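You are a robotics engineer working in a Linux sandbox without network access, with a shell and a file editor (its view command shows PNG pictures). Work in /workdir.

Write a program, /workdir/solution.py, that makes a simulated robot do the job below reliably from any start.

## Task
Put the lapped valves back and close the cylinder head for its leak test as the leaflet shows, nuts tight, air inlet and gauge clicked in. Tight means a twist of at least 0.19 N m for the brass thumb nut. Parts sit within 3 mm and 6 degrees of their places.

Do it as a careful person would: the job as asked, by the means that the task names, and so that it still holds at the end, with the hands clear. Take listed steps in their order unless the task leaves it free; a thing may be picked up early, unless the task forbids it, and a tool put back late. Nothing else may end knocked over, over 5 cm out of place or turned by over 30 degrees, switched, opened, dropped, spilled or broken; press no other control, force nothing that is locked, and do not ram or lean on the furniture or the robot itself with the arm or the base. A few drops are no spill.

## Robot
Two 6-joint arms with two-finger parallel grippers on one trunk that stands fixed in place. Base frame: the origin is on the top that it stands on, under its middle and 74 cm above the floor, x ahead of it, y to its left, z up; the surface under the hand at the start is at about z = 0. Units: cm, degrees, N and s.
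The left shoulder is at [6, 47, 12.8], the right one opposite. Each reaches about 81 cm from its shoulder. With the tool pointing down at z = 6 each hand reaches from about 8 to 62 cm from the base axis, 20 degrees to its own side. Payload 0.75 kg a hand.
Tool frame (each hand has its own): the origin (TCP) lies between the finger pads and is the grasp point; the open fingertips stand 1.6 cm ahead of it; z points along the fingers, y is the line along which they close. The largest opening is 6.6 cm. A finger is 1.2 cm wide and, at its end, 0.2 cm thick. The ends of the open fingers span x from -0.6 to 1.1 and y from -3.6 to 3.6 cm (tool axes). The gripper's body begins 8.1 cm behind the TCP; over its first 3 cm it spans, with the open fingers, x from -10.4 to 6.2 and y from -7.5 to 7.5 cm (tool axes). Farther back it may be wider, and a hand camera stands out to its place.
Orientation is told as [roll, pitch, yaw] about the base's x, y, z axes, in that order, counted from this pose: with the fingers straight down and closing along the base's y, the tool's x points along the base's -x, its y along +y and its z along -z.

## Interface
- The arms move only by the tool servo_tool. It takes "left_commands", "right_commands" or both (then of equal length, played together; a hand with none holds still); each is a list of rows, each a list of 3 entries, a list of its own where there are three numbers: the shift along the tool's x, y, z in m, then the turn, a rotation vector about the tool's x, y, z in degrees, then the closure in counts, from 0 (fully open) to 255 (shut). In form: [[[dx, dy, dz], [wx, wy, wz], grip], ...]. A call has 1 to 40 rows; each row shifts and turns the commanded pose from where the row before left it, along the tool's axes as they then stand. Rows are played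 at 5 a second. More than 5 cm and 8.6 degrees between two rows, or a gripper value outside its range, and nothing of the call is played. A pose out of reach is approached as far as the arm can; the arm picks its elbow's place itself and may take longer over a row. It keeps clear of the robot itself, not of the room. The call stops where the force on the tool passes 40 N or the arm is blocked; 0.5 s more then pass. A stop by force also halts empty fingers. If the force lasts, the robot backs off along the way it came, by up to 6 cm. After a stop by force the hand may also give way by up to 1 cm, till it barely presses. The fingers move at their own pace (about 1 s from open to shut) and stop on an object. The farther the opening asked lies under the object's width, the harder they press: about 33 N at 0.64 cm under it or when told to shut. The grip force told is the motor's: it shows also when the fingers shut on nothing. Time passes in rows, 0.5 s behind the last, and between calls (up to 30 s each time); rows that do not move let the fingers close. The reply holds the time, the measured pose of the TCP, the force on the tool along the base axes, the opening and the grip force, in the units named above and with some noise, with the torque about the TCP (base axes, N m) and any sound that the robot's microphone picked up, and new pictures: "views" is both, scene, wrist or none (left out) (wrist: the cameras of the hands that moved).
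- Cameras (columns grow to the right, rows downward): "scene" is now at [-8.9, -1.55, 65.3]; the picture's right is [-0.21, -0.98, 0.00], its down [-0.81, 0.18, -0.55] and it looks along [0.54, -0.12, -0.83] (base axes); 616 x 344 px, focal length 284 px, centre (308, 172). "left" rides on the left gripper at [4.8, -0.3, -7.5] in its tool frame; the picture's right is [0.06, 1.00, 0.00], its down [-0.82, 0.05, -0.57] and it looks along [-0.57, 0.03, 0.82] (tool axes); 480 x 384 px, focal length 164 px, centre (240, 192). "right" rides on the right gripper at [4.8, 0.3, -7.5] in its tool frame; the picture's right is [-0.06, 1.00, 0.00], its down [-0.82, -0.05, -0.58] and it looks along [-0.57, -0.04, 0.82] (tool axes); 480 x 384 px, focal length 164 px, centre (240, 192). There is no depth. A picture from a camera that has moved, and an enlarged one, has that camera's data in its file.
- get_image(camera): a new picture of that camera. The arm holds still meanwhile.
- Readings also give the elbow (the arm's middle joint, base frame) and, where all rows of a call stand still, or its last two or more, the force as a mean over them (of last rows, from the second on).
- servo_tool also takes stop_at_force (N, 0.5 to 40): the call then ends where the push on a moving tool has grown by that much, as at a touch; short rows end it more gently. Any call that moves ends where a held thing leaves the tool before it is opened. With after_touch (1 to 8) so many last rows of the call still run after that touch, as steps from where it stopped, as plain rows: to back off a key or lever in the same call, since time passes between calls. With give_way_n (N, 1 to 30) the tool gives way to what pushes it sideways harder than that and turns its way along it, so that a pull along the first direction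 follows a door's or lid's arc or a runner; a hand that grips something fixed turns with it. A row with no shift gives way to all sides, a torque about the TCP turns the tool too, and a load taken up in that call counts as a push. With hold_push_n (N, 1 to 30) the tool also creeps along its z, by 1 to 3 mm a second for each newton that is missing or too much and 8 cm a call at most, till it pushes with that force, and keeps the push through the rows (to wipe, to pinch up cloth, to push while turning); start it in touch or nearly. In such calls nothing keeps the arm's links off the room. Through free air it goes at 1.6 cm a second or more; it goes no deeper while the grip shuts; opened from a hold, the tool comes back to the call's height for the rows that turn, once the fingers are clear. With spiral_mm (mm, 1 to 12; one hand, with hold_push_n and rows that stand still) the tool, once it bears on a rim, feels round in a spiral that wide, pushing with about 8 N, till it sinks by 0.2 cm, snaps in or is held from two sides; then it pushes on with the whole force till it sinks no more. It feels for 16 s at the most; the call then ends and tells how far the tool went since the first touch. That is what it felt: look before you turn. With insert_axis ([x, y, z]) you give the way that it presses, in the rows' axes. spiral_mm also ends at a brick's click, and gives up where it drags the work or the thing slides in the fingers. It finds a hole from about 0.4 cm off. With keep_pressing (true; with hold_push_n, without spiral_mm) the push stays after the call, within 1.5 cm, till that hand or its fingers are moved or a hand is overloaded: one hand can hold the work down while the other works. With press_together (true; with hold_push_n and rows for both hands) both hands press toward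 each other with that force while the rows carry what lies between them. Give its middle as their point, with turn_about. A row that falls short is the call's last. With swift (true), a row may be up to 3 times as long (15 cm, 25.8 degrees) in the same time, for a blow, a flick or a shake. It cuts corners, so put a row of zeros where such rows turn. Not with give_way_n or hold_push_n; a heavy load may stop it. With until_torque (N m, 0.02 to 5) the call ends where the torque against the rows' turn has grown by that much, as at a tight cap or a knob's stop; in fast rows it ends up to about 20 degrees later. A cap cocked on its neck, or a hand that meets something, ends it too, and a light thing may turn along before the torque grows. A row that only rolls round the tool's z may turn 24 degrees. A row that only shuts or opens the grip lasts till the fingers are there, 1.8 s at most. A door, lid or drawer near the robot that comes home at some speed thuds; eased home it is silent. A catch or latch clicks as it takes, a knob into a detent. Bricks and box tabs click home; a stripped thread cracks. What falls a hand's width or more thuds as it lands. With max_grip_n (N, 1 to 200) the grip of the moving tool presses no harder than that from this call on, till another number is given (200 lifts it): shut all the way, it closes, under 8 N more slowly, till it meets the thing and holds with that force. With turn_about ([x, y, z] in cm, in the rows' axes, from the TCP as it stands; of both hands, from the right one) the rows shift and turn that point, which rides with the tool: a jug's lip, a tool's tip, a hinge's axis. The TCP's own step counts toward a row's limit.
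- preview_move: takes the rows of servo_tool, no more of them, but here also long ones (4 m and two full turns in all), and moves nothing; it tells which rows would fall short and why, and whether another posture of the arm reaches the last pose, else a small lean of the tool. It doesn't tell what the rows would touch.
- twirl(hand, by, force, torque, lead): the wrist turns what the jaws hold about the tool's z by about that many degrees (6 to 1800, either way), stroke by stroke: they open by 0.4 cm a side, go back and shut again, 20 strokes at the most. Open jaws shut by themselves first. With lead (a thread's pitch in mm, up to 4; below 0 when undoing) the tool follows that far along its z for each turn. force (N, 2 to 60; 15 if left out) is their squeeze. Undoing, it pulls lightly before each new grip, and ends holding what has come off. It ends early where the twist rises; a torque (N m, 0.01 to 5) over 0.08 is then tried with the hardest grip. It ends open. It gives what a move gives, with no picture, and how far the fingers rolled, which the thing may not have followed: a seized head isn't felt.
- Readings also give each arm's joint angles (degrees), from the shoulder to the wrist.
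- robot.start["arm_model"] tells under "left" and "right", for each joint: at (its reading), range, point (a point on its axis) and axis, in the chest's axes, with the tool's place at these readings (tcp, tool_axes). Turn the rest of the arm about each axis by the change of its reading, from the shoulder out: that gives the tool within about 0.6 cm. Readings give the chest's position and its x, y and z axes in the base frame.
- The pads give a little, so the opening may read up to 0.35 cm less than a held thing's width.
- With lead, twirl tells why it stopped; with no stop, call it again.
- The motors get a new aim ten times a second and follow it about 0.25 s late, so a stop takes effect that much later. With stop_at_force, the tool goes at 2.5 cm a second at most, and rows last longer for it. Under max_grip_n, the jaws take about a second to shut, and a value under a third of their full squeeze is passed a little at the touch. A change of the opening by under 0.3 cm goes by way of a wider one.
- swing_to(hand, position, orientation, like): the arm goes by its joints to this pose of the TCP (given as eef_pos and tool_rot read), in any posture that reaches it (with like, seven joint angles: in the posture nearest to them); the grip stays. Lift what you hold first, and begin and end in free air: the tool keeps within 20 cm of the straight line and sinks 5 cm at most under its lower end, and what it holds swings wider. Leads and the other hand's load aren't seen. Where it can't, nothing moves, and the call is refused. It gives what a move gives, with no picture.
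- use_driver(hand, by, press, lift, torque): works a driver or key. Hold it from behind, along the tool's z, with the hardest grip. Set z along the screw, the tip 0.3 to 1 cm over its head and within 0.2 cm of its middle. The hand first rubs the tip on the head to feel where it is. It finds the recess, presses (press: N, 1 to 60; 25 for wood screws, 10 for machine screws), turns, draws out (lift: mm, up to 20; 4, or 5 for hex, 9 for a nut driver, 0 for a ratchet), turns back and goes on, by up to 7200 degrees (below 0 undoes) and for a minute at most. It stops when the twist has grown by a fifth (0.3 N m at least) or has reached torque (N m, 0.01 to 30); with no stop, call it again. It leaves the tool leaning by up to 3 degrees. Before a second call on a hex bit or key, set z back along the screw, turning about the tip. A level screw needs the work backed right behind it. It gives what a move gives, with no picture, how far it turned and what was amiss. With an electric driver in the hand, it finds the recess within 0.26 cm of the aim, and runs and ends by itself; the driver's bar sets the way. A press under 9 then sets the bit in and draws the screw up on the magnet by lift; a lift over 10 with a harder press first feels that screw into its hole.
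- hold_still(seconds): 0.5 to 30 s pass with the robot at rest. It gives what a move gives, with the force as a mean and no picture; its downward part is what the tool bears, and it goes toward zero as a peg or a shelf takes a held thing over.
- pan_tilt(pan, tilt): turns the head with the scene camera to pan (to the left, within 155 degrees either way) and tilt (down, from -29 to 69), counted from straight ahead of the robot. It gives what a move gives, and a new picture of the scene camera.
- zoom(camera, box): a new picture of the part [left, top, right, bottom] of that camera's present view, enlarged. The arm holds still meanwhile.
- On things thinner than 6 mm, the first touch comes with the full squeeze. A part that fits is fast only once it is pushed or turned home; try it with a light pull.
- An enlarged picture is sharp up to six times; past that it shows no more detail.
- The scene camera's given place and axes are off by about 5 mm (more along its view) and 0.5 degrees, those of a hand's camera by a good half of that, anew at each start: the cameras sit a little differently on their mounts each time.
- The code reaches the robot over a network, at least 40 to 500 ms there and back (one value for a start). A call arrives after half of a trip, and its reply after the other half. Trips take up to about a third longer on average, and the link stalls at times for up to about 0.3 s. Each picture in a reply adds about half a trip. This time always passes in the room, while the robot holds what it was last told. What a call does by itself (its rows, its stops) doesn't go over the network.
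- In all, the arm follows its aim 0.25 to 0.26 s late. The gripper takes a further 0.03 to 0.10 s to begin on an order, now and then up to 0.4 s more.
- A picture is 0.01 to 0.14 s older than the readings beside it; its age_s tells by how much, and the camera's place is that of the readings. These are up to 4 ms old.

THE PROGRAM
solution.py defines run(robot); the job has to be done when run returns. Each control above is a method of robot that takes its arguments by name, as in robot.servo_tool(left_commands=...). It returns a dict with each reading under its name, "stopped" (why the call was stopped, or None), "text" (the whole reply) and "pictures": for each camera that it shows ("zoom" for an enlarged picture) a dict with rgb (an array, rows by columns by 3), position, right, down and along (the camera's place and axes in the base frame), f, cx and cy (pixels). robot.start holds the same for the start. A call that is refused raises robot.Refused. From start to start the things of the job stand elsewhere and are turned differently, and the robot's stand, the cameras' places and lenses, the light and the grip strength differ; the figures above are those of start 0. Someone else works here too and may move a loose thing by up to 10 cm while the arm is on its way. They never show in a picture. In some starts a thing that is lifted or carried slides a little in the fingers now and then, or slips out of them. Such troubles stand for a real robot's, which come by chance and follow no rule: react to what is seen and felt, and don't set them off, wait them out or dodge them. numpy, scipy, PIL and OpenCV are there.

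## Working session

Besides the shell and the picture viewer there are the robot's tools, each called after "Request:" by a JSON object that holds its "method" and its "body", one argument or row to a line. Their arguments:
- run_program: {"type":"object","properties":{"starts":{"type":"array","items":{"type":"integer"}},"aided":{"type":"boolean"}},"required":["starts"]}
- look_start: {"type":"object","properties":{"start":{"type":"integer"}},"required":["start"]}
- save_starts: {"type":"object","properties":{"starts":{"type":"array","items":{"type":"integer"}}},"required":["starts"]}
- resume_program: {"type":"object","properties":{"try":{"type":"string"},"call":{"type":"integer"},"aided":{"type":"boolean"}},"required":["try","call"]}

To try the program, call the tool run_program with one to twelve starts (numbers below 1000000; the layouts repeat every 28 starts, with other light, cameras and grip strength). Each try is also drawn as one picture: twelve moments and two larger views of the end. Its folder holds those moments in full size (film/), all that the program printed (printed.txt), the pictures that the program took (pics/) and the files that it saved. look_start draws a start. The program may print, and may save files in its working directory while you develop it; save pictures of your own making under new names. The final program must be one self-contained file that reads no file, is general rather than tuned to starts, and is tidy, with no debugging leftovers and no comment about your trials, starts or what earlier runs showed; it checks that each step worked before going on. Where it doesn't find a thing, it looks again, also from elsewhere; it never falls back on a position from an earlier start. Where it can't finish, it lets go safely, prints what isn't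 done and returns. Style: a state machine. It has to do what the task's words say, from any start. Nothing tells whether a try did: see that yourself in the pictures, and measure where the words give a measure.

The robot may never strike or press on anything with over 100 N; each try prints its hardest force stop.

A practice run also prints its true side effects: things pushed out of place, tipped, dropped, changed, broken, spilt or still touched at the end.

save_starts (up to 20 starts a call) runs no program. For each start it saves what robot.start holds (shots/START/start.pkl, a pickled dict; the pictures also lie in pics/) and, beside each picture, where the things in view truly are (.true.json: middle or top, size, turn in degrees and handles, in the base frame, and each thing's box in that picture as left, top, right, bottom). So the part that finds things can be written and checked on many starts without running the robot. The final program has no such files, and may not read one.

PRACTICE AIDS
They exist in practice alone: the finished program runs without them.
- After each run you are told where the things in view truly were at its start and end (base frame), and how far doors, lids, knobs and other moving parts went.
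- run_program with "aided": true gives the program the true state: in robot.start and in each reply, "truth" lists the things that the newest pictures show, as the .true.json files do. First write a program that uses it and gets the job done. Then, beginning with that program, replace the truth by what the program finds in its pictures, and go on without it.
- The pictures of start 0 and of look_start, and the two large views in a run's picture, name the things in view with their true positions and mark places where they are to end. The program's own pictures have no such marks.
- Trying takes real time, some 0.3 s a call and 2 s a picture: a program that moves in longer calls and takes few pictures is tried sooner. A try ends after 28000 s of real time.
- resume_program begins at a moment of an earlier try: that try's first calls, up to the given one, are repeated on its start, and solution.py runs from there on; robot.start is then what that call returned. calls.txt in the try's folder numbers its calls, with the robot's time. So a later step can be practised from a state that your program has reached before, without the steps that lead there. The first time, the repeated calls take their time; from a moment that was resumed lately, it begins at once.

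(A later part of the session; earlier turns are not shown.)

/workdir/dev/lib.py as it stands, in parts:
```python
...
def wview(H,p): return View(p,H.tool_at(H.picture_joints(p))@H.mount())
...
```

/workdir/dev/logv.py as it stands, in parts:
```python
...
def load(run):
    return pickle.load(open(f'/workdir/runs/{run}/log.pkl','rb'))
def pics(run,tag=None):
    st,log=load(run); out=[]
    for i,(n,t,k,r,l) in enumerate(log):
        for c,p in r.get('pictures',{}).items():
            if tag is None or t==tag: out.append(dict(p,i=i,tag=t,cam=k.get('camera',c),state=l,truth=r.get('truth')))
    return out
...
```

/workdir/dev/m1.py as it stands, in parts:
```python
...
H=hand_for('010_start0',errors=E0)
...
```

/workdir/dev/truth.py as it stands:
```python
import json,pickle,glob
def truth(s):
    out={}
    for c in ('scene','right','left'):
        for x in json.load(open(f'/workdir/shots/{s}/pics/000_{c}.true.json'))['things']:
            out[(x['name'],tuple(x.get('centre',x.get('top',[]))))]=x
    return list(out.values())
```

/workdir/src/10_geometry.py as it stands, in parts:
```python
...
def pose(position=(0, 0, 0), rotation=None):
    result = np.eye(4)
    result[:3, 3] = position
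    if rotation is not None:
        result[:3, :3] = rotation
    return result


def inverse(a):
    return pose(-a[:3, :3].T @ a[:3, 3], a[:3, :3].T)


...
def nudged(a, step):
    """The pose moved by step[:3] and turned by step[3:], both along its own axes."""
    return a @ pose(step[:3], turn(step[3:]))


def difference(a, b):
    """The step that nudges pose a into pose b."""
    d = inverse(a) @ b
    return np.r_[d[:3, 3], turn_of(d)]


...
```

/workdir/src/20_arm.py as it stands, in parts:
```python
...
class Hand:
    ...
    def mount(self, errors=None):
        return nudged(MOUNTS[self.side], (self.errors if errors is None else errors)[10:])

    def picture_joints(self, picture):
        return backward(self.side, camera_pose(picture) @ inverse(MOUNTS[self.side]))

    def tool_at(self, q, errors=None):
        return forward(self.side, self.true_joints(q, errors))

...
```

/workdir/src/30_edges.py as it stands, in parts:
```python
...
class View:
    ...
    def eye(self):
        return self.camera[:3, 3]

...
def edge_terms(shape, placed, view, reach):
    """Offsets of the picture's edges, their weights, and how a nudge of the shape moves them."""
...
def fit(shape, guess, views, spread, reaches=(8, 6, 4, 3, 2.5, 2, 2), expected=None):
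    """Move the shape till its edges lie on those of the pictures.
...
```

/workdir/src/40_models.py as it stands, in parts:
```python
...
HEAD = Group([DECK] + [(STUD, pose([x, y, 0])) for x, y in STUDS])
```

View /workdir/v/a.png

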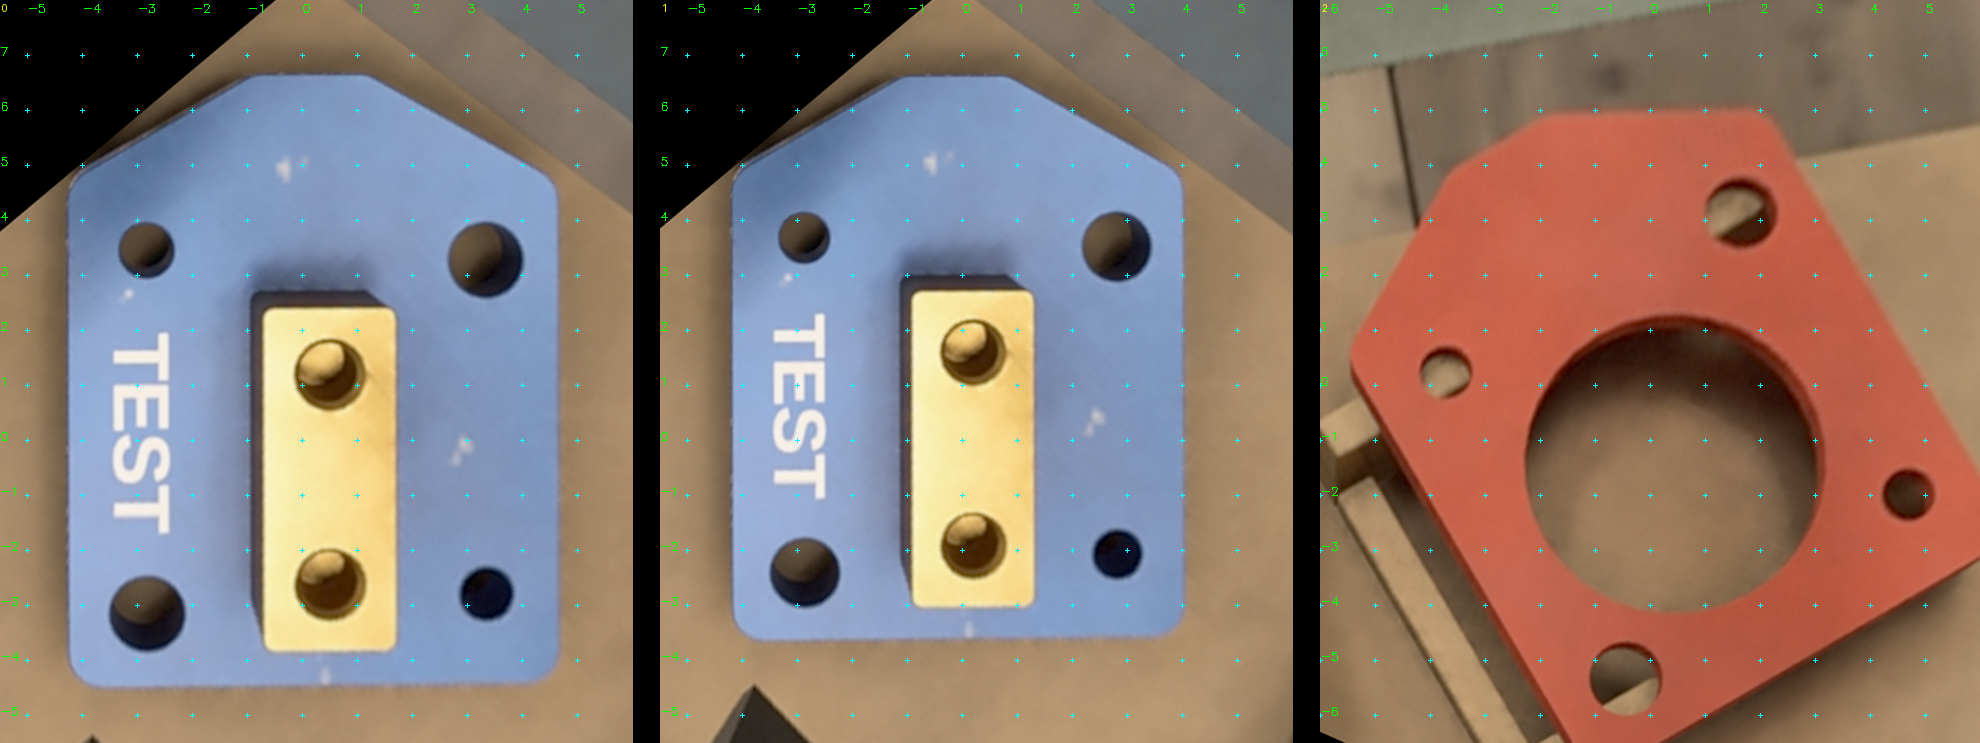

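```bash
cd /workdir/dev && cat headfit.py | head -30; python3 -c "
from lib import *
import collections
for r in ('008_start0','010_start0','009_start0'):
    ps=pics(r); print(r,collections.Counter((p['tag'],p['cam']) for p in ps), [round(p['f']) for p in ps[:12]])
print(pickle.load(open('head.pkl','rb')))
"
```

```text
from lib import *
def circ(c,r,n,sign=0):
    a=np.arange(n)*2*np.pi/n; d=np.c_[np.cos(a),np.sin(a),0*a]
    return np.array(c)+r*d,np.cross(EZ,d),np.full(n,sign)
def seg(a,b,n,sign=0):
    a=np.array(a,float);b=np.array(b,float);t=(np.arange(n)[:,None]+.5)/n
    return a+(b-a)*t,np.tile(unit(b-a),(n,1)),np.full(n,sign)
P0=dict(R=2.8,tx0=-4.82,tx1=4.33,ty0=5.21,ty1=6.81,hx=4.05,hy=7.95,hr=.3,Ax=-2.75,Ay=-3.0,Bx=-2.78,By=3.57,Cx=3.35,Cy=3.35,Dx=3.4,Dy=-2.7,big=.68,small=.45,top=2.58,rt=.33,rs=.39,
 Lx=1.35,Ly=.1,Lr=1.25,Lz=-1.0,Lr2=1.05,Lz2=-1.2,Sx=-1.2,Sy=.1,Sr=1.05,Sr2=.85,px=.08,py=-1.9,pz=-.88,pr=.68,pr2=.48,gz=-3.3,gr=.3,
 o1a=5.17,o1b=4.72,o2a=-4.05,o2b=-4.42,o3a=7.5,o3b=7.9,o4=-5.85,o5a=-3.65,o5b=-4.3,o6a=-3.6,o6b=-3.9)
class HeadP:
    def __init__(s,p): s.p=p
    def all_edges(s,eye):
        p=type('P',(),s.p); E=[circ([0,0,0],p.R,70,1),circ([p.hx,p.hy,0],p.hr,10,1)]
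        E+=[seg([p.tx0+.5,p.ty0,0],[p.tx1-.5,p.ty0,0],32,1),seg([p.tx1,p.ty0+.45,0],[p.tx1,p.ty1-.45,0],6,1),seg([p.tx1-.5,p.ty1,0],[p.tx0+.5,p.ty1,0],32,1),seg([p.tx0,p.ty1-.45,0],[p.tx0,p.ty0+.45,0],6,1)]
        E+=[seg([p.o1a,7.5,0],[p.o1b,-2.3,0],30),seg([p.o2a,-2.9,0],[p.o2b,3.2,0],20),seg([-4.9,p.o3a,0],[1.6,p.o3b,0],20),seg([p.o4,5,0],[p.o4,6.7,0],7),seg([0,p.o5a,0],[-2.1,p.o5b,0],8),seg([1.1,p.o6a,0],[2.6,p.o6b,0],6)]
        vis=[np.ones(len(e[0]),bool) for e in E]
        def add(e,v=None): E.append(e); vis.append(np.ones(len(e[0]),bool) if v is None else v)
        def through(pts,c,r):
            t=(c[2]-pts[:,2])/(eye[2]-pts[:,2]); q=pts+t[:,None]*(eye-pts); return np.hypot(*(q[:,:2]-c[:2]).T)<r-.04
        studs=[(p.Ax,p.Ay,p.big),(p.Bx,p.By,p.small),(p.Cx,p.Cy,p.big),(p.Dx,p.Dy,p.small)]
        for x,y,r in studs: add(circ([x,y,0],r,18))
        for x,y,z,r,n in((p.Lx,p.Ly,p.Lz,p.Lr,30),(p.Lx,p.Ly,p.Lz2,p.Lr2,30),(p.Sx,p.Sy,p.Lz,p.Sr,30),(p.Sx,p.Sy,p.Lz2,p.Sr2,30),(p.px,p.py,p.pz,p.pr,18),(p.px,p.py,p.pz,p.pr2,14)):
            e=circ([x,y,z],r,n); add(e,through(e[0],np.zeros(3),p.R))
        for x,y,r in((p.Lx,p.Ly,p.Lr2),(p.Sx,p.Sy,p.Sr2)):
            e=circ([x,y,p.gz],p.gr,12,1); add(e,through(e[0],np.array([x,y,p.Lz2]),r))
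        pts=np.concatenate([e[0] for e in E]); v=np.concatenate(vis)
        for x,y,r in studs:
            d=eye-pts; t=((np.array([x,y])-pts[:,:2])*d[:,:2]).sum(1)/(d[:,:2]**2).sum(1)
            t=np.clip(t,-pts[:,2]/d[:,2],(p.top-pts[:,2])/d[:,2]); q=pts+t[:,None]*d
008_start0 Counter({(None, 'right'): 19, ('H', 'right'): 19, ('Hz', 'right'): 19, ('S', 'scene'): 2}) [909, 1704, 164, 433, 937, 164, 422, 914, 164, 412, 893, 164]
010_start0 Counter({('H', 'right'): 60, ('plate', 'right'): 4, ('lv', 'right'): 3, ('sv', 'right'): 3, ('nut', 'right'): 3, ('dowel', 'right'): 3, ('gauge', 'right'): 3, ('inlet', 'right'): 3, ('nboard', 'right'): 3, ('seal', 'right'): 1, ('vblock', 'right'): 1}) [362, 362, 362, 362, 362, 362, 362, 362, 362, 362, 362, 362]
009_start0 Counter({('chk', 'right'): 24, (None, 'scene'): 14, ('G', 'scene'): 13, ('F', 'scene'): 13, ('W', 'right'): 13}) [329, 329, 329, 329, 329, 329, 329, 329, 329, 329, 329, 329]
({'R': 2.8, 'tx0': np.float64(-4.790013082390652), 'tx1': np.float64(4.37347797109511), 'ty0': np.float64(5.233887147033682), 'ty1': np.float64(6.831043752543569), 'hx': np.float64(4.082071579724898), 'hy': np.float64(7.974307688134598), 'hr': np.float64(0.31633415380189733), 'Ax': np.float64(-2.760258353278771), 'Ay': np.float64(-2.967534857494022), 'Bx': np.float64(-2.7611705338599952), 'By': np.float64(3.5778330850134243), 'Cx': np.float64(3.3734404305947074), 'Cy': np.float64(3.3753823839301513), 'Dx': np.float64(3.3773090301072957), 'Dy': np.float64(-2.6584341732157037), 'big': np.float64(0.7137801645722102), 'small': np.float64(0.47584055400655084), 'top': np.float64(2.6553965941487148), 'rt': np.float64(0.30374411790711847), 'rs': np.float64(0.39495322682423145), 'Lx': np.float64(1.367512062200969), 'Ly': np.float64(0.10543298149435115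), 'Lr': np.float64(1.2377254459277367), 'Lz': np.float64(-1.094297756620639), 'Lr2': np.float64(1.08403199826279), 'Lz2': np.float64(-1.1211442745169529), 'Sx': np.float64(-1.1900840026591282), 'Sy': np.float64(0.1263132512570828), 'Sr': np.float64(1.0342785310571851), 'Sr2': np.float64(0.8787572548437419), 'px': np.float64(0.09638571358343812), 'py': np.float64(-1.8497524701138386), 'pz': np.float64(-0.8693784275152306), 'pr': np.float64(0.720134663828798), 'pr2': np.float64(0.5339931845730257), 'gz': np.float64(-3.330808353989283), 'gr': np.float64(0.3279449421550572), 'o1a': np.float64(5.364102505302961), 'o1b': np.float64(4.745442826956634), 'o2a': np.float64(-4.036037879341983), 'o2b': np.float64(-4.3902724869244265), 'o3a': np.float64(7.619771150721248), 'o3b': np.float64(7.961543540132131), 'o4': np.float64(-5.738112985193892), 'o5a': np.float64(-3.5965693991416607), 'o5b': np.float64(-4.307948805501336), 'o6a': np.float64(-3.5437275052875643), 'o6b': np.float64(-4.033554203976325)}, [(array([[  1.  ,   0.05,   0.  ,  28.32],
       [ -0.05,   1.  ,   0.06, -16.43],
       [ -0.  ,  -0.06,   1.  ,   9.82],
       [  0.  ,   0.  ,   0.  ,   1.  ]]), array([[  0.06,   0.81,   0.58,  24.65],
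       [  1.  ,  -0.05,  -0.04, -13.7 ],
       [ -0.  ,   0.58,  -0.81,  24.73],
       [  0.  ,   0.  ,   0.  ,   1.  ]])), (array([[  1.  ,   0.05,  -0.  ,  28.57],
       [ -0.05,   1.  ,   0.06, -16.59],
       [  0.01,  -0.06,   1.  ,   9.87],
       [  0.  ,   0.  ,   0.  ,   1.  ]]), array([[ -0.83,   0.45,   0.32,  25.93],
       [  0.55,   0.69,   0.47, -16.87],
       [ -0.  ,   0.57,  -0.82,  24.3 ],
       [  0.  ,   0.  ,   0.  ,   1.  ]])), (array([[  1.  ,   0.05,  -0.01,  28.83],
       [ -0.05,   1.  ,   0.05, -16.51],
       [  0.01,  -0.05,   1.  ,   9.92],
       [  0.  ,   0.  ,   0.  ,   1.  ]]), array([[ -0.9 ,  -0.36,  -0.25,  29.48],
       [ -0.44,   0.74,   0.5 , -16.67],
       [  0.01,   0.56,  -0.83,  23.98],
       [  0.  ,   0.  ,   0.  ,   1.  ]])), (array([[  1.  ,   0.05,  -0.01,  28.89],
       [ -0.05,   1.  ,   0.05, -16.28],
       [  0.01,  -0.05,   1.  ,   9.85],
       [  0.  ,   0.  ,   0.  ,   1.  ]]), array([[ -0.07,  -0.81,  -0.58,  31.37],
       [ -1.  ,   0.07,   0.02, -14.  ],
       [  0.02,   0.58,  -0.82,  23.87],
       [  0.  ,   0.  ,   0.  ,   1.  ]])), (array([[  1.  ,   0.05,   0.  ,  28.4 ],
       [ -0.05,   1.  ,   0.05, -16.14],
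       [ -0.  ,  -0.05,   1.  ,   9.77],
       [  0.  ,   0.  ,   0.  ,   1.  ]]), array([[  0.89,   0.38,   0.26,  26.61],
       [  0.46,  -0.72,  -0.53, -10.94],
       [ -0.01,   0.59,  -0.81,  23.89],
       [  0.  ,   0.  ,   0.  ,   1.  ]])), (array([[  1.  ,   0.05,   0.  ,  28.62],
       [ -0.05,   1.  ,   0.04, -16.07],
       [  0.  ,  -0.04,   1.  ,   9.75],
       [  0.  ,   0.  ,   0.  ,   1.  ]]), array([[  0.92,  -0.32,  -0.23,  29.58],
       [ -0.4 ,  -0.74,  -0.54, -10.77],
       [  0.  ,   0.59,  -0.81,  23.85],
       [  0.  ,   0.  ,   0.  ,   1.  ]])), (array([[  1.  ,   0.04,   0.01,  28.08],
       [ -0.04,   1.  ,   0.07, -16.35],
       [ -0.01,  -0.07,   1.  ,  10.05],
       [  0.  ,   0.  ,   0.  ,   1.  ]]), array([[  0.06,   0.96,   0.26,  30.01],
       [  1.  ,  -0.05,  -0.05, -13.63],
       [ -0.03,   0.26,  -0.96,  25.53],
       [  0.  ,   0.  ,   0.  ,   1.  ]])), (array([[  1.  ,   0.05,  -0.01,  28.76],
       [ -0.05,   1.  ,   0.03, -16.41],
       [  0.01,  -0.03,   1.  ,   9.82],
       [  0.  ,   0.  ,   0.  ,   1.  ]]), array([[  0.05,   0.58,   0.82,  19.68],
       [  1.  ,  -0.03,  -0.04, -13.45],
       [  0.  ,   0.82,  -0.58,  22.92],
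       [  0.  ,   0.  ,   0.  ,   1.  ]])), (array([[  1.  ,   0.03,   0.03,  27.98],
       [ -0.03,   1.  ,   0.05, -16.21],
       [ -0.03,  -0.05,   1.  ,   9.41],
       [  0.  ,   0.  ,   0.  ,   1.  ]]), array([[  0.07,   0.82,   0.57,  24.78],
       [  0.94,  -0.24,   0.23, -18.73],
       [  0.33,   0.52,  -0.79,  24.25],
       [  0.  ,   0.  ,   0.  ,   1.  ]])), (array([[  1.  ,   0.05,  -0.02,  28.44],
       [ -0.05,   1.  ,   0.06, -16.42],
       [  0.03,  -0.05,   1.  ,  10.31],
       [  0.  ,   0.  ,   0.  ,   1.  ]]), array([[ 0.06,  0.82,  0.57, 24.6 ],
       [ 0.94,  0.15, -0.32, -8.37],
       [-0.35,  0.55, -0.76, 24.28],
       [ 0.  ,  0.  ,  0.  ,  1.  ]])), (array([[  1.  ,   0.05,  -0.04,  28.79],
       [ -0.05,   1.  ,   0.06, -16.52],
       [  0.05,  -0.05,   1.  ,  10.6 ],
       [  0.  ,   0.  ,   0.  ,   1.  ]]), array([[ -1.  ,   0.05,   0.04,  27.68],
       [  0.06,   0.98,   0.16, -10.34],
       [ -0.03,   0.17,  -0.99,  25.16],
       [  0.  ,   0.  ,   0.  ,   1.  ]])), (array([[  1.  ,   0.03,   0.03,  28.26],
       [ -0.03,   1.  ,   0.05, -16.3 ],
       [ -0.03,  -0.05,   1.  ,   9.28],
       [  0.  ,   0.  ,   0.  ,   1.  ]]), array([[ -1.  ,   0.05,   0.03,  27.68],
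       [  0.05,   0.51,   0.86, -23.22],
       [  0.03,   0.86,  -0.51,  22.3 ],
       [  0.  ,   0.  ,   0.  ,   1.  ]])), (array([[  1.  ,   0.03,   0.  ,  28.4 ],
       [ -0.03,   1.  ,   0.08, -16.52],
       [  0.  ,  -0.08,   1.  ,  10.06],
       [  0.  ,   0.  ,   0.  ,   1.  ]]), array([[ -0.86,   0.33,  -0.38,  35.3 ],
       [  0.06,   0.82,   0.57, -17.28],
       [  0.5 ,   0.47,  -0.73,  23.51],
       [  0.  ,   0.  ,   0.  ,   1.  ]])), (array([[  1.  ,   0.05,  -0.01,  28.81],
       [ -0.05,   1.  ,   0.06, -16.7 ],
       [  0.02,  -0.06,   1.  ,  10.11],
       [  0.  ,   0.  ,   0.  ,   1.  ]]), array([[ -1.  ,   0.05,   0.03,  24.26],
       [  0.06,   0.83,   0.56, -15.43],
       [  0.01,   0.56,  -0.83,  21.87],
       [  0.  ,   0.  ,   0.  ,   1.  ]])), (array([[  1.  ,   0.05,  -0.01,  28.74],
       [ -0.05,   1.  ,   0.06, -16.63],
       [  0.02,  -0.06,   1.  ,  10.07],
       [  0.  ,   0.  ,   0.  ,   1.  ]]), array([[ -1.  ,   0.05,   0.03,  25.46],
       [  0.06,   0.82,   0.57, -15.67],
       [ -0.  ,   0.57,  -0.82,  22.27],
       [  0.  ,   0.  ,   0.  ,   1.  ]])), (array([[  1.  ,   0.05,  -0.01,  28.66],
       [ -0.05,   1.  ,   0.06, -16.56],
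       [  0.01,  -0.06,   1.  ,  10.05],
       [  0.  ,   0.  ,   0.  ,   1.  ]]), array([[ -1.  ,   0.05,   0.04,  27.06],
       [  0.06,   0.82,   0.57, -15.64],
       [ -0.  ,   0.57,  -0.82,  22.19],
       [  0.  ,   0.  ,   0.  ,   1.  ]])), (array([[  1.  ,   0.05,  -0.01,  28.59],
       [ -0.05,   1.  ,   0.06, -16.45],
       [  0.01,  -0.06,   1.  ,  10.04],
       [  0.  ,   0.  ,   0.  ,   1.  ]]), array([[ -1.  ,   0.05,   0.03,  28.54],
       [  0.06,   0.82,   0.57, -15.65],
       [ -0.  ,   0.57,  -0.82,  22.34],
       [  0.  ,   0.  ,   0.  ,   1.  ]])), (array([[  1.  ,   0.05,  -0.01,  28.54],
       [ -0.05,   1.  ,   0.05, -16.37],
       [  0.01,  -0.05,   1.  ,  10.  ],
       [  0.  ,   0.  ,   0.  ,   1.  ]]), array([[ -1.  ,   0.05,   0.03,  29.96],
       [  0.06,   0.82,   0.57, -15.75],
       [  0.  ,   0.57,  -0.82,  22.35],
       [  0.  ,   0.  ,   0.  ,   1.  ]])), (array([[  1.  ,   0.05,  -0.01,  28.45],
       [ -0.05,   1.  ,   0.05, -16.27],
       [  0.01,  -0.05,   1.  ,  10.02],
       [  0.  ,   0.  ,   0.  ,   1.  ]]), array([[ -1.  ,   0.05,   0.03,  31.41],
       [  0.06,   0.82,   0.57, -15.77],
       [  0.  ,   0.57,  -0.82,  22.42],
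       [  0.  ,   0.  ,   0.  ,   1.  ]])), (array([[  1.  ,  -0.  ,   0.  ,  28.23],
       [  0.  ,   1.  ,   0.  , -15.66],
       [ -0.  ,  -0.  ,   1.  ,   9.83],
       [  0.  ,   0.  ,   0.  ,   1.  ]]), array([[-0.21, -0.81,  0.54, -8.9 ],
       [-0.98,  0.18, -0.12, -1.55],
       [-0.  , -0.55, -0.83, 65.3 ],
       [ 0.  ,  0.  ,  0.  ,  1.  ]]))], [{'stopped': None, 'clock': 5.1, 'left_eef_pos': [30.07, 47.01, 32.52], 'left_tool_rot': [0.2, 0.7, 0.1], 'left_force': [-1.7, -0.7, -1.3], 'left_torque': [0.03, -0.15, 0.03], 'left_finger_gap': 6.58, 'left_grip_force': 0.0, 'left_joint angles': [0.1, -19.1, 0.0, 90.8, -0.2, 109.0, 0.1], 'left_elbow': [1.85, 47.13, 43.13], 'right_eef_pos': [29.5, -14.02, 17.29], 'right_tool_rot': [0.0, -0.4, -0.2], 'right_force': [0.6, 1.0, 4.5], 'right_torque': [-0.2, 0.16, -0.05], 'right_finger_gap': 6.59, 'right_grip_force': 0.0, 'right_joint angles': [54.7, 9.3, 0.0, 88.7, -0.3, 81.8, 54.9], 'right_elbow': [12.23, -38.28, 41.14], "right joints allow a turn about the tool's z of": [120.0, -230.0], 'chest position': [0.02, 0.01, 12.81], 'chest axes': [[1.0, 0.0, 0.0], [0.0, 1.0, 0.0], [0.0, 0.0, 1.0]], 'head pan, tilt': [-12.3, 56.3], 'truth': [{'name': 'large lapped valve', 'centre': [8.8, -13.3, 0.7], 'size': [2.5, 2.5, 6.8], 'yaw': -26.0, 'tilt': 82, 'foot_top_z': [-1.2, 2.7]}, {'name': 'small lapped valve', 'centre': [13.6, -4.0, 0.6], 'size': [2.1, 2.1, 6.8], 'yaw': -72.0, 'tilt': 83, 'foot_top_z': [-1.0, 2.3]}, {'name': 'hollow dowel', 'centre': [14.8, -15.7, 1.0], 'size': [1.2, 1.2, 2.0], 'yaw': 46.0, 'tilt': 0, 'foot_top_z': [0.0, 2.0]}, {'name': 'hollow dowel', 'centre': [31.6, -24.6, 1.0], 'size': [1.2, 1.2, 2.0], 'yaw': 115.0, 'tilt': 0, 'foot_top_z': [0.0, 2.0]}, {'name': 'red rubber seal', 'centre': [37.5, 8.8, 1.4],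 'size': [10.8, 8.7, 0.3], 'yaw': -70.0, 'tilt': 0, 'foot_top_z': [1.2, 1.5]}, {'name': 'blue test plate', 'centre': [44.9, -36.4, 1.4], 'size': [10.8, 8.7, 2.8], 'yaw': 127.0, 'tilt': 0, 'foot_top_z': [0.0, 2.8]}, {'name': 'brass thumb nut', 'centre': [7.1, -30.8, 1.6], 'size': [2.4, 2.4, 3.2], 'yaw': -78.0, 'tilt': 0, 'foot_top_z': [0.0, 3.2]}, {'name': 'brass thumb nut', 'centre': [13.3, -36.4, 1.6], 'size': [2.4, 2.4, 3.2], 'yaw': 76.0, 'tilt': 0, 'foot_top_z': [0.0, 3.2]}, {'name': 'brass thumb nut', 'centre': [49.3, -14.9, 1.6], 'size': [2.4, 2.4, 3.2], 'yaw': -113.0, 'tilt': 0, 'foot_top_z': [0.0, 3.2]}, {'name': 'brass thumb nut', 'centre': [39.7, -21.3, 1.6], 'size': [2.4, 2.4, 3.2], 'yaw': -100.0, 'tilt': 0, 'foot_top_z': [0.0, 3.2]}, {'name': 'yellow air inlet', 'centre': [37.0, -26.7, 2.2], 'size': [1.4, 1.4, 4.3], 'yaw': 5.0, 'tilt': 0, 'foot_top_z': [0.0, 4.3]}, {'name': 'pressure gauge', 'centre': [19.7, -21.6, 2.5], 'size': [4.2, 4.2, 5.0], 'yaw': 121.0, 'tilt': 0, 'foot_top_z': [0.0, 5.0]}, {'name': 'valve block', 'centre': [24.8, 6.5, 1.6], 'size': [12.0, 8.7, 3.2], 'yaw': -90.0, 'tilt': 0, 'foot_top_z': [0.0, 3.2]}, {'name': 'nut board', 'centre': [27.3, -34.6, 0.9], 'size': [14.2, 13.6, 1.7], 'yaw': -90.0, 'tilt': 0, 'foot_top_z': [0.0, 1.7]}, {'name': 'seal rest', 'centre': [37.7, 7.8, 0.6], 'size': [8.0, 10.0, 1.2], 'yaw': -70.0, 'tilt': 0, 'foot_top_z': [0.0, 1.2]}, {'name': 'long reflector', 'centre': [36.5, 39.4, 1.0], 'size': [8.4, 3.6, 2.0], 'yaw': -90.0, 'tilt': 0, 'foot_top_z': [0.0, 2.0]}]}, {'stopped': None, 'clock': 7.7, 'left_eef_pos': [30.07, 47.01, 32.52], 'left_tool_rot': [0.2, 0.7, 0.1], 'left_force': [-0.7, 0.1, -1.4], 'left_torque': [0.05, -0.13, 0.07], 'left_finger_gap': 6.58, 'left_grip_force': 0.1, 'left_joint angles': [0.1, -19.1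, 0.0, 90.8, -0.2, 109.0, 0.1], 'left_elbow': [1.85, 47.13, 43.13], 'right_eef_pos': [28.63, -12.99, 16.74], 'right_tool_rot': [-0.2, 0.4, 59.6], 'r< truncated 38457 characters >0, 'foot_top_z': [1.0, 5.1]}]}, {'stopped': None, 'clock': 62.5, 'left_eef_pos': [30.08, 47.02, 32.49], 'left_tool_rot': [0.1, 0.8, 0.1], 'left_force': [-0.3, -1.2, 0.1], 'left_torque': [-0.05, 0.02, 0.01], 'left_finger_gap': 6.58, 'left_grip_force': 0.1, 'left_joint angles': [0.1, -19.0, 0.0, 90.8, -0.1, 109.1, 0.1], 'left_elbow': [1.81, 47.1, 42.81], 'right_eef_pos': [25.8, -11.01, 14.69], 'right_tool_rot': [0.0, 0.5, 89.9], 'right_force': [-5.9, -10.8, -2.5], 'right_torque': [0.29, -0.06, -0.06], 'right_finger_gap': 6.59, 'right_grip_force': 0.1, 'right_joint angles': [61.3, 11.7, 0.0, 90.4, -0.3, 78.3, -28.6], 'right_elbow': [11.82, -36.7, 41.0], "right joints allow a turn about the tool's z of": [200.0, -140.0], 'chest position': [0.02, 0.01, 12.81], 'chest axes': [[1.0, 0.0, 0.0], [0.0, 1.0, 0.0], [0.0, 0.0, 1.0]], 'head pan, tilt': [-12.3, 56.3], 'truth': [{'name': 'large lapped valve', 'centre': [8.8, -13.3, 0.7], 'size': [2.5, 2.5, 6.8], 'yaw': -26.0, 'tilt': 82, 'foot_top_z': [-1.2, 2.7]}, {'name': 'small lapped valve', 'centre': [13.6, -4.0, 0.6], 'size': [2.1, 2.1, 6.8], 'yaw': -72.0, 'tilt': 83, 'foot_top_z': [-1.0, 2.3]}, {'name': 'hollow dowel', 'centre': [14.8, -15.7, 1.0], 'size': [1.2, 1.2, 2.0], 'yaw': 46.0, 'tilt': 0, 'foot_top_z': [0.0, 2.0]}, {'name': 'red rubber seal', 'centre': [37.5, 8.8, 1.4], 'size': [10.8, 8.7, 0.3], 'yaw': -70.0, 'tilt': 0, 'foot_top_z': [1.2, 1.5]}, {'name': 'blue test plate', 'centre': [44.9, -36.4, 1.4], 'size': [10.8, 8.7, 2.8], 'yaw': 127.0, 'tilt': 0, 'foot_top_z': [0.0, 2.8]}, {'name': 'brass thumb nut', 'centre': [7.1, -30.8, 1.6], 'size': [2.4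, 2.4, 3.2], 'yaw': -78.0, 'tilt': 0, 'foot_top_z': [0.0, 3.2]}, {'name': 'brass thumb nut', 'centre': [13.3, -36.4, 1.6], 'size': [2.4, 2.4, 3.2], 'yaw': 76.0, 'tilt': 0, 'foot_top_z': [0.0, 3.2]}, {'name': 'brass thumb nut', 'centre': [49.3, -14.9, 1.6], 'size': [2.4, 2.4, 3.2], 'yaw': -113.0, 'tilt': 0, 'foot_top_z': [0.0, 3.2]}, {'name': 'brass thumb nut', 'centre': [39.7, -21.3, 1.6], 'size': [2.4, 2.4, 3.2], 'yaw': -100.0, 'tilt': 0, 'foot_top_z': [0.0, 3.2]}, {'name': 'yellow air inlet', 'centre': [37.0, -26.7, 2.2], 'size': [1.4, 1.4, 4.3], 'yaw': 5.0, 'tilt': 0, 'foot_top_z': [0.0, 4.3]}, {'name': 'pressure gauge', 'centre': [19.7, -21.6, 2.5], 'size': [4.2, 4.2, 5.0], 'yaw': 121.0, 'tilt': 0, 'foot_top_z': [0.0, 5.0]}, {'name': 'valve block', 'centre': [24.8, 6.5, 1.6], 'size': [12.0, 8.7, 3.2], 'yaw': -90.0, 'tilt': 0, 'foot_top_z': [0.0, 3.2]}, {'name': 'seal rest', 'centre': [37.7, 7.8, 0.6], 'size': [8.0, 10.0, 1.2], 'yaw': -70.0, 'tilt': 0, 'foot_top_z': [0.0, 1.2]}, {'name': 'nut board', 'centre': [27.3, -34.6, 0.9], 'size': [14.2, 13.6, 1.7], 'yaw': -90.0, 'tilt': 0, 'foot_top_z': [0.0, 1.7]}, {'name': 'long reflector', 'centre': [36.5, 39.4, 1.0], 'size': [8.4, 3.6, 2.0], 'yaw': -90.0, 'tilt': 0, 'foot_top_z': [0.0, 2.0]}, {'name': 'clear stop bulb', 'centre': [25.0, 22.0, 3.1], 'size': [2.0, 2.0, 4.1], 'yaw': -90.0, 'tilt': 0, 'foot_top_z': [1.0, 5.1]}]}, {'stopped': None, 'clock': 63.5, 'left_eef_pos': [30.08, 47.02, 32.49], 'left_tool_rot': [0.1, 0.8, 0.1], 'left_force': [0.1, -0.3, 0.6], 'left_torque': [0.01, 0.0, 0.03], 'left_finger_gap': 6.58, 'left_grip_force': 0.1, 'left_joint angles': [0.1, -19.0, 0.0, 90.8, -0.1, 109.1, 0.1], 'left_elbow': [1.81, 47.1, 42.81], 'right_eef_pos': [27.4, -10.94, 14.6], 'right_tool_rot': [0.0, 0.5, 89.9], 'right_force':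 [-6.6, -11.1, -4.9], 'right_torque': [0.31, -0.09, -0.06], 'right_finger_gap': 6.59, 'right_grip_force': 0.0, 'right_joint angles': [59.4, 13.3, 0.0, 88.3, -0.3, 78.8, -30.5], 'right_elbow': [12.41, -36.19, 40.85], "right joints allow a turn about the tool's z of": [200.0, -140.0], 'chest position': [0.02, 0.01, 12.81], 'chest axes': [[1.0, 0.0, 0.0], [0.0, 1.0, 0.0], [0.0, 0.0, 1.0]], 'head pan, tilt': [-12.3, 56.3], 'truth': [{'name': 'large lapped valve', 'centre': [8.8, -13.3, 0.7], 'size': [2.5, 2.5, 6.8], 'yaw': -26.0, 'tilt': 82, 'foot_top_z': [-1.2, 2.7]}, {'name': 'small lapped valve', 'centre': [13.6, -4.0, 0.6], 'size': [2.1, 2.1, 6.8], 'yaw': -72.0, 'tilt': 83, 'foot_top_z': [-1.0, 2.3]}, {'name': 'hollow dowel', 'centre': [14.8, -15.7, 1.0], 'size': [1.2, 1.2, 2.0], 'yaw': 46.0, 'tilt': 0, 'foot_top_z': [0.0, 2.0]}, {'name': 'red rubber seal', 'centre': [37.5, 8.8, 1.4], 'size': [10.8, 8.7, 0.3], 'yaw': -70.0, 'tilt': 0, 'foot_top_z': [1.2, 1.5]}, {'name': 'blue test plate', 'centre': [44.9, -36.4, 1.4], 'size': [10.8, 8.7, 2.8], 'yaw': 127.0, 'tilt': 0, 'foot_top_z': [0.0, 2.8]}, {'name': 'brass thumb nut', 'centre': [7.1, -30.8, 1.6], 'size': [2.4, 2.4, 3.2], 'yaw': -78.0, 'tilt': 0, 'foot_top_z': [0.0, 3.2]}, {'name': 'brass thumb nut', 'centre': [13.3, -36.4, 1.6], 'size': [2.4, 2.4, 3.2], 'yaw': 76.0, 'tilt': 0, 'foot_top_z': [0.0, 3.2]}, {'name': 'brass thumb nut', 'centre': [49.3, -14.9, 1.6], 'size': [2.4, 2.4, 3.2], 'yaw': -113.0, 'tilt': 0, 'foot_top_z': [0.0, 3.2]}, {'name': 'brass thumb nut', 'centre': [39.7, -21.3, 1.6], 'size': [2.4, 2.4, 3.2], 'yaw': -100.0, 'tilt': 0, 'foot_top_z': [0.0, 3.2]}, {'name': 'yellow air inlet', 'centre': [37.0, -26.7, 2.2], 'size': [1.4, 1.4, 4.3], 'yaw': 5.0, 'tilt': 0, 'foot_top_z': [0.0, 4.3]}, {'name': 'pressure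 gauge', 'centre': [19.7, -21.6, 2.5], 'size': [4.2, 4.2, 5.0], 'yaw': 121.0, 'tilt': 0, 'foot_top_z': [0.0, 5.0]}, {'name': 'valve block', 'centre': [24.8, 6.5, 1.6], 'size': [12.0, 8.7, 3.2], 'yaw': -90.0, 'tilt': 0, 'foot_top_z': [0.0, 3.2]}, {'name': 'seal rest', 'centre': [37.7, 7.8, 0.6], 'size': [8.0, 10.0, 1.2], 'yaw': -70.0, 'tilt': 0, 'foot_top_z': [0.0, 1.2]}, {'name': 'nut board', 'centre': [27.3, -34.6, 0.9], 'size': [14.2, 13.6, 1.7], 'yaw': -90.0, 'tilt': 0, 'foot_top_z': [0.0, 1.7]}, {'name': 'long reflector', 'centre': [36.5, 39.4, 1.0], 'size': [8.4, 3.6, 2.0], 'yaw': -90.0, 'tilt': 0, 'foot_top_z': [0.0, 2.0]}, {'name': 'clear stop bulb', 'centre': [25.0, 22.0, 3.1], 'size': [2.0, 2.0, 4.1], 'yaw': -90.0, 'tilt': 0, 'foot_top_z': [1.0, 5.1]}]}, {'stopped': None, 'clock': 64.6, 'left_eef_pos': [30.08, 47.02, 32.49], 'left_tool_rot': [0.1, 0.8, 0.1], 'left_force': [-0.2, -0.4, 0.9], 'left_torque': [-0.03, 0.01, 0.05], 'left_finger_gap': 6.58, 'left_grip_force': 0.1, 'left_joint angles': [0.1, -19.0, 0.0, 90.8, -0.1, 109.1, 0.1], 'left_elbow': [1.81, 47.1, 42.81], 'right_eef_pos': [28.86, -10.99, 14.77], 'right_tool_rot': [0.0, 0.4, 89.9], 'right_force': [-8.2, -10.6, -4.2], 'right_torque': [0.23, -0.08, 0.0], 'right_finger_gap': 6.59, 'right_grip_force': 0.1, 'right_joint angles': [57.7, 14.6, 0.0, 86.1, -0.3, 79.7, -32.2], 'right_elbow': [13.0, -35.74, 40.43], "right joints allow a turn about the tool's z of": [200.0, -140.0], 'chest position': [0.02, 0.01, 12.81], 'chest axes': [[1.0, 0.0, 0.0], [0.0, 1.0, 0.0], [0.0, 0.0, 1.0]], 'head pan, tilt': [-12.3, 56.3], 'truth': [{'name': 'large lapped valve', 'centre': [8.8, -13.3, 0.7], 'size': [2.5, 2.5, 6.8], 'yaw': -26.0, 'tilt': 82, 'foot_top_z': [-1.2, 2.7]}, {'name': 'small lapped valve', 'centre': [13.6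, -4.0, 0.6], 'size': [2.1, 2.1, 6.8], 'yaw': -72.0, 'tilt': 83, 'foot_top_z': [-1.0, 2.3]}, {'name': 'hollow dowel', 'centre': [14.8, -15.7, 1.0], 'size': [1.2, 1.2, 2.0], 'yaw': 46.0, 'tilt': 0, 'foot_top_z': [0.0, 2.0]}, {'name': 'red rubber seal', 'centre': [37.5, 8.8, 1.4], 'size': [10.8, 8.7, 0.3], 'yaw': -70.0, 'tilt': 0, 'foot_top_z': [1.2, 1.5]}, {'name': 'blue test plate', 'centre': [44.9, -36.4, 1.4], 'size': [10.8, 8.7, 2.8], 'yaw': 127.0, 'tilt': 0, 'foot_top_z': [0.0, 2.8]}, {'name': 'brass thumb nut', 'centre': [7.1, -30.8, 1.6], 'size': [2.4, 2.4, 3.2], 'yaw': -78.0, 'tilt': 0, 'foot_top_z': [0.0, 3.2]}, {'name': 'brass thumb nut', 'centre': [13.3, -36.4, 1.6], 'size': [2.4, 2.4, 3.2], 'yaw': 76.0, 'tilt': 0, 'foot_top_z': [0.0, 3.2]}, {'name': 'brass thumb nut', 'centre': [49.3, -14.9, 1.6], 'size': [2.4, 2.4, 3.2], 'yaw': -113.0, 'tilt': 0, 'foot_top_z': [0.0, 3.2]}, {'name': 'brass thumb nut', 'centre': [39.7, -21.3, 1.6], 'size': [2.4, 2.4, 3.2], 'yaw': -100.0, 'tilt': 0, 'foot_top_z': [0.0, 3.2]}, {'name': 'yellow air inlet', 'centre': [37.0, -26.7, 2.2], 'size': [1.4, 1.4, 4.3], 'yaw': 5.0, 'tilt': 0, 'foot_top_z': [0.0, 4.3]}, {'name': 'pressure gauge', 'centre': [19.7, -21.6, 2.5], 'size': [4.2, 4.2, 5.0], 'yaw': 121.0, 'tilt': 0, 'foot_top_z': [0.0, 5.0]}, {'name': 'valve block', 'centre': [24.8, 6.5, 1.6], 'size': [12.0, 8.7, 3.2], 'yaw': -90.0, 'tilt': 0, 'foot_top_z': [0.0, 3.2]}, {'name': 'seal rest', 'centre': [37.7, 7.8, 0.6], 'size': [8.0, 10.0, 1.2], 'yaw': -70.0, 'tilt': 0, 'foot_top_z': [0.0, 1.2]}, {'name': 'nut board', 'centre': [27.3, -34.6, 0.9], 'size': [14.2, 13.6, 1.7], 'yaw': -90.0, 'tilt': 0, 'foot_top_z': [0.0, 1.7]}, {'name': 'long reflector', 'centre': [36.5, 39.4, 1.0], 'size': [8.4, 3.6, 2.0], 'yaw': -90.0, 'tilt': 0, 'foot_top_z':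 [0.0, 2.0]}, {'name': 'orange indicator bulb', 'centre': [30.5, 22.0, 2.9], 'size': [1.5, 1.5, 3.7], 'yaw': -90.0, 'tilt': 0, 'foot_top_z': [1.0, 4.7]}]}, {'stopped': None, 'clock': 65.6, 'left_eef_pos': [30.08, 47.02, 32.49], 'left_tool_rot': [0.1, 0.9, 0.1], 'left_force': [-0.8, -0.7, 0.7], 'left_torque': [-0.01, 0.0, 0.02], 'left_finger_gap': 6.58, 'left_grip_force': 0.0, 'left_joint angles': [0.1, -19.0, 0.0, 90.8, -0.1, 109.1, 0.1], 'left_elbow': [1.81, 47.1, 42.81], 'right_eef_pos': [30.28, -11.08, 14.78], 'right_tool_rot': [0.0, 0.5, 90.0], 'right_force': [-6.9, -10.4, -2.9], 'right_torque': [0.26, -0.11, -0.06], 'right_finger_gap': 6.59, 'right_grip_force': 0.0, 'right_joint angles': [56.1, 16.0, 0.0, 84.1, -0.3, 80.3, -33.9], 'right_elbow': [13.72, -35.34, 40.04], "right joints allow a turn about the tool's z of": [210.0, -140.0], 'chest position': [0.02, 0.01, 12.81], 'chest axes': [[1.0, 0.0, 0.0], [0.0, 1.0, 0.0], [0.0, 0.0, 1.0]], 'head pan, tilt': [-12.3, 56.3], 'truth': [{'name': 'large lapped valve', 'centre': [8.8, -13.3, 0.7], 'size': [2.5, 2.5, 6.8], 'yaw': -26.0, 'tilt': 82, 'foot_top_z': [-1.2, 2.7]}, {'name': 'small lapped valve', 'centre': [13.6, -4.0, 0.6], 'size': [2.1, 2.1, 6.8], 'yaw': -72.0, 'tilt': 83, 'foot_top_z': [-1.0, 2.3]}, {'name': 'hollow dowel', 'centre': [14.8, -15.7, 1.0], 'size': [1.2, 1.2, 2.0], 'yaw': 46.0, 'tilt': 0, 'foot_top_z': [0.0, 2.0]}, {'name': 'red rubber seal', 'centre': [37.5, 8.8, 1.4], 'size': [10.8, 8.7, 0.3], 'yaw': -70.0, 'tilt': 0, 'foot_top_z': [1.2, 1.5]}, {'name': 'blue test plate', 'centre': [44.9, -36.4, 1.4], 'size': [10.8, 8.7, 2.8], 'yaw': 127.0, 'tilt': 0, 'foot_top_z': [0.0, 2.8]}, {'name': 'brass thumb nut', 'centre': [7.1, -30.8, 1.6], 'size': [2.4, 2.4, 3.2], 'yaw': -78.0, 'tilt': 0, 'foot_top_z':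 [0.0, 3.2]}, {'name': 'brass thumb nut', 'centre': [13.3, -36.4, 1.6], 'size': [2.4, 2.4, 3.2], 'yaw': 76.0, 'tilt': 0, 'foot_top_z': [0.0, 3.2]}, {'name': 'brass thumb nut', 'centre': [49.3, -14.9, 1.6], 'size': [2.4, 2.4, 3.2], 'yaw': -113.0, 'tilt': 0, 'foot_top_z': [0.0, 3.2]}, {'name': 'brass thumb nut', 'centre': [39.7, -21.3, 1.6], 'size': [2.4, 2.4, 3.2], 'yaw': -100.0, 'tilt': 0, 'foot_top_z': [0.0, 3.2]}, {'name': 'yellow air inlet', 'centre': [37.0, -26.7, 2.2], 'size': [1.4, 1.4, 4.3], 'yaw': 5.0, 'tilt': 0, 'foot_top_z': [0.0, 4.3]}, {'name': 'pressure gauge', 'centre': [19.7, -21.6, 2.5], 'size': [4.2, 4.2, 5.0], 'yaw': 121.0, 'tilt': 0, 'foot_top_z': [0.0, 5.0]}, {'name': 'valve block', 'centre': [24.8, 6.5, 1.6], 'size': [12.0, 8.7, 3.2], 'yaw': -90.0, 'tilt': 0, 'foot_top_z': [0.0, 3.2]}, {'name': 'seal rest', 'centre': [37.7, 7.8, 0.6], 'size': [8.0, 10.0, 1.2], 'yaw': -70.0, 'tilt': 0, 'foot_top_z': [0.0, 1.2]}, {'name': 'nut board', 'centre': [27.3, -34.6, 0.9], 'size': [14.2, 13.6, 1.7], 'yaw': -90.0, 'tilt': 0, 'foot_top_z': [0.0, 1.7]}, {'name': 'long reflector', 'centre': [36.5, 39.4, 1.0], 'size': [8.4, 3.6, 2.0], 'yaw': -90.0, 'tilt': 0, 'foot_top_z': [0.0, 2.0]}, {'name': 'orange indicator bulb', 'centre': [30.5, 22.0, 2.9], 'size': [1.5, 1.5, 3.7], 'yaw': -90.0, 'tilt': 0, 'foot_top_z': [1.0, 4.7]}]}, {'stopped': None, 'clock': 66.9, 'left_eef_pos': [30.08, 47.02, 32.49], 'left_tool_rot': [0.1, 0.9, 0.1], 'left_force': [-0.8, 0.0, -0.9], 'left_torque': [0.02, -0.02, 0.01], 'left_finger_gap': 6.58, 'left_grip_force': 0.2, 'left_joint angles': [0.1, -19.0, 0.0, 90.8, -0.1, 109.1, 0.1], 'left_elbow': [1.81, 47.1, 42.81], 'right_eef_pos': [31.77, -11.09, 14.83], 'right_tool_rot': [0.0, 0.4, 90.0], 'right_force': [-8.0, -10.8, -4.1], 'right_torque':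 [0.26, -0.1, -0.05], 'right_finger_gap': 6.59, 'right_grip_force': 0.0, 'right_joint angles': [54.4, 17.6, 0.0, 81.6, -0.3, 81.2, -35.6], 'right_elbow': [14.54, -35.35, 39.67], "right joints allow a turn about the tool's z of": [210.0, -140.0], 'chest position': [0.02, 0.01, 12.81], 'chest axes': [[1.0, 0.0, 0.0], [0.0, 1.0, 0.0], [0.0, 0.0, 1.0]], 'head pan, tilt': [-12.3, 56.3], 'truth': [{'name': 'large lapped valve', 'centre': [8.8, -13.3, 0.7], 'size': [2.5, 2.5, 6.8], 'yaw': -26.0, 'tilt': 82, 'foot_top_z': [-1.2, 2.7]}, {'name': 'small lapped valve', 'centre': [13.6, -4.0, 0.6], 'size': [2.1, 2.1, 6.8], 'yaw': -72.0, 'tilt': 83, 'foot_top_z': [-1.0, 2.3]}, {'name': 'hollow dowel', 'centre': [14.8, -15.7, 1.0], 'size': [1.2, 1.2, 2.0], 'yaw': 46.0, 'tilt': 0, 'foot_top_z': [0.0, 2.0]}, {'name': 'red rubber seal', 'centre': [37.5, 8.8, 1.4], 'size': [10.8, 8.7, 0.3], 'yaw': -70.0, 'tilt': 0, 'foot_top_z': [1.2, 1.5]}, {'name': 'blue test plate', 'centre': [44.9, -36.4, 1.4], 'size': [10.8, 8.7, 2.8], 'yaw': 127.0, 'tilt': 0, 'foot_top_z': [0.0, 2.8]}, {'name': 'brass thumb nut', 'centre': [7.1, -30.8, 1.6], 'size': [2.4, 2.4, 3.2], 'yaw': -78.0, 'tilt': 0, 'foot_top_z': [0.0, 3.2]}, {'name': 'brass thumb nut', 'centre': [13.3, -36.4, 1.6], 'size': [2.4, 2.4, 3.2], 'yaw': 76.0, 'tilt': 0, 'foot_top_z': [0.0, 3.2]}, {'name': 'brass thumb nut', 'centre': [49.3, -14.9, 1.6], 'size': [2.4, 2.4, 3.2], 'yaw': -113.0, 'tilt': 0, 'foot_top_z': [0.0, 3.2]}, {'name': 'brass thumb nut', 'centre': [39.7, -21.3, 1.6], 'size': [2.4, 2.4, 3.2], 'yaw': -100.0, 'tilt': 0, 'foot_top_z': [0.0, 3.2]}, {'name': 'yellow air inlet', 'centre': [37.0, -26.7, 2.2], 'size': [1.4, 1.4, 4.3], 'yaw': 5.0, 'tilt': 0, 'foot_top_z': [0.0, 4.3]}, {'name': 'pressure gauge', 'centre': [19.7, -21.6, 2.5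], 'size': [4.2, 4.2, 5.0], 'yaw': 121.0, 'tilt': 0, 'foot_top_z': [0.0, 5.0]}, {'name': 'valve block', 'centre': [24.8, 6.5, 1.6], 'size': [12.0, 8.7, 3.2], 'yaw': -90.0, 'tilt': 0, 'foot_top_z': [0.0, 3.2]}, {'name': 'seal rest', 'centre': [37.7, 7.8, 0.6], 'size': [8.0, 10.0, 1.2], 'yaw': -70.0, 'tilt': 0, 'foot_top_z': [0.0, 1.2]}, {'name': 'nut board', 'centre': [27.3, -34.6, 0.9], 'size': [14.2, 13.6, 1.7], 'yaw': -90.0, 'tilt': 0, 'foot_top_z': [0.0, 1.7]}, {'name': 'leak test leaflet', 'centre': [63.9, -17.3, 13.3], 'size': [42.0, 19.3, 26.5], 'yaw': -92.0, 'tilt': 0, 'foot_top_z': [0.0, 26.5]}, {'name': 'long reflector', 'centre': [36.5, 39.4, 1.0], 'size': [8.4, 3.6, 2.0], 'yaw': -90.0, 'tilt': 0, 'foot_top_z': [0.0, 2.0]}]}])
```

```bash
cd /workdir/dev
cat > m4.py <<'E'
from m3 import *
HP=pose([28.9,-15.1,10.3])
obs=[]
def info(shape,T,v):
    o,w,J=edge_terms(shape,T,v,2); w=w/(1+(o/.8)**2)**2
    A=J.T@(w[:,None]*J); C=np.linalg.inv(A+np.eye(6)*1e-2)*1.5**2+np.diag([.015]*3+[.04]*3)**2
    return np.linalg.cholesky(np.linalg.inv(C)).T
for run,step in(('008_start0',1),('010_start0',5)):
    for p in pics(run,'H')[::step]:
        v=wview(H,p); T,sh=fit(HEAD,HP,[v],[.5,.5,.5,2,2,2],(12,8,6,4,3,2,2))
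        if sh>.4: obs.append((H.picture_joints(p),inverse(v.camera)@T,info(HEAD,T,v)))
print(len(obs))
for free in (0,1):
    def res(x):
        e=x[:16]; hp=nudged(HP,x[16:22]); r=[]
        for q,rel,L in obs:
            rel=rel.copy(); rel[:3,3]*=1+x[22]
            r.append(L@difference(H.tool_at(q,e)@H.mount(e)@rel,hp))
        return np.r_[np.concatenate(r),e[:6]/3,e[6:10]/1,e[10:13]/.3,e[13:16]/.3,x[19:21]/.01,x[22]/(.1 if free else 1e-5),(x[0]+.87)/.01]
    s=least_squares(res,np.r_[E0,np.zeros(7)]); sd=np.sqrt(np.diag(np.linalg.inv(s.jac.T@s.jac)))
    print(s.cost,s.x[:16],s.x[16:22],'scale %.4f'%s.x[22]); print('   sd',sd[:22],'%.4f'%sd[22])
pickle.dump(s.x,open('e0.pkl','wb'))
E
python3 m4.py
```

```text
31
122.98579087979039 [-0.87  1.5   1.11  1.74 -1.6  -3.61 -0.08 -1.15 -2.09  0.09  0.07  0.28 -0.05 -0.24  0.29  0.15] [ 0.37 -0.07 -0.1  -0.01 -0.01 -0.19] scale -0.0000
   sd [0.01 0.74 0.73 0.03 0.07 0.31 0.09 0.77 0.74 0.1  0.03 0.02 0.02 0.03 0.17 0.24 0.03 0.04 0.07 0.01 0.01 0.09] 0.0000
49.02431600037763 [-0.87 -0.34 -0.37  1.71 -1.59 -3.55 -0.07  0.48 -0.36  0.1   0.07  0.16  0.23 -0.22  0.3   0.16] [ 0.29 -0.12 -0.03 -0.01 -0.01 -0.24] scale -0.0229
   sd [0.01 0.76 0.74 0.03 0.08 0.31 0.09 0.78 0.76 0.1  0.02 0.02 0.03 0.03 0.17 0.24 0.03 0.04 0.07 0.01 0.01 0.09] 0.0019
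```

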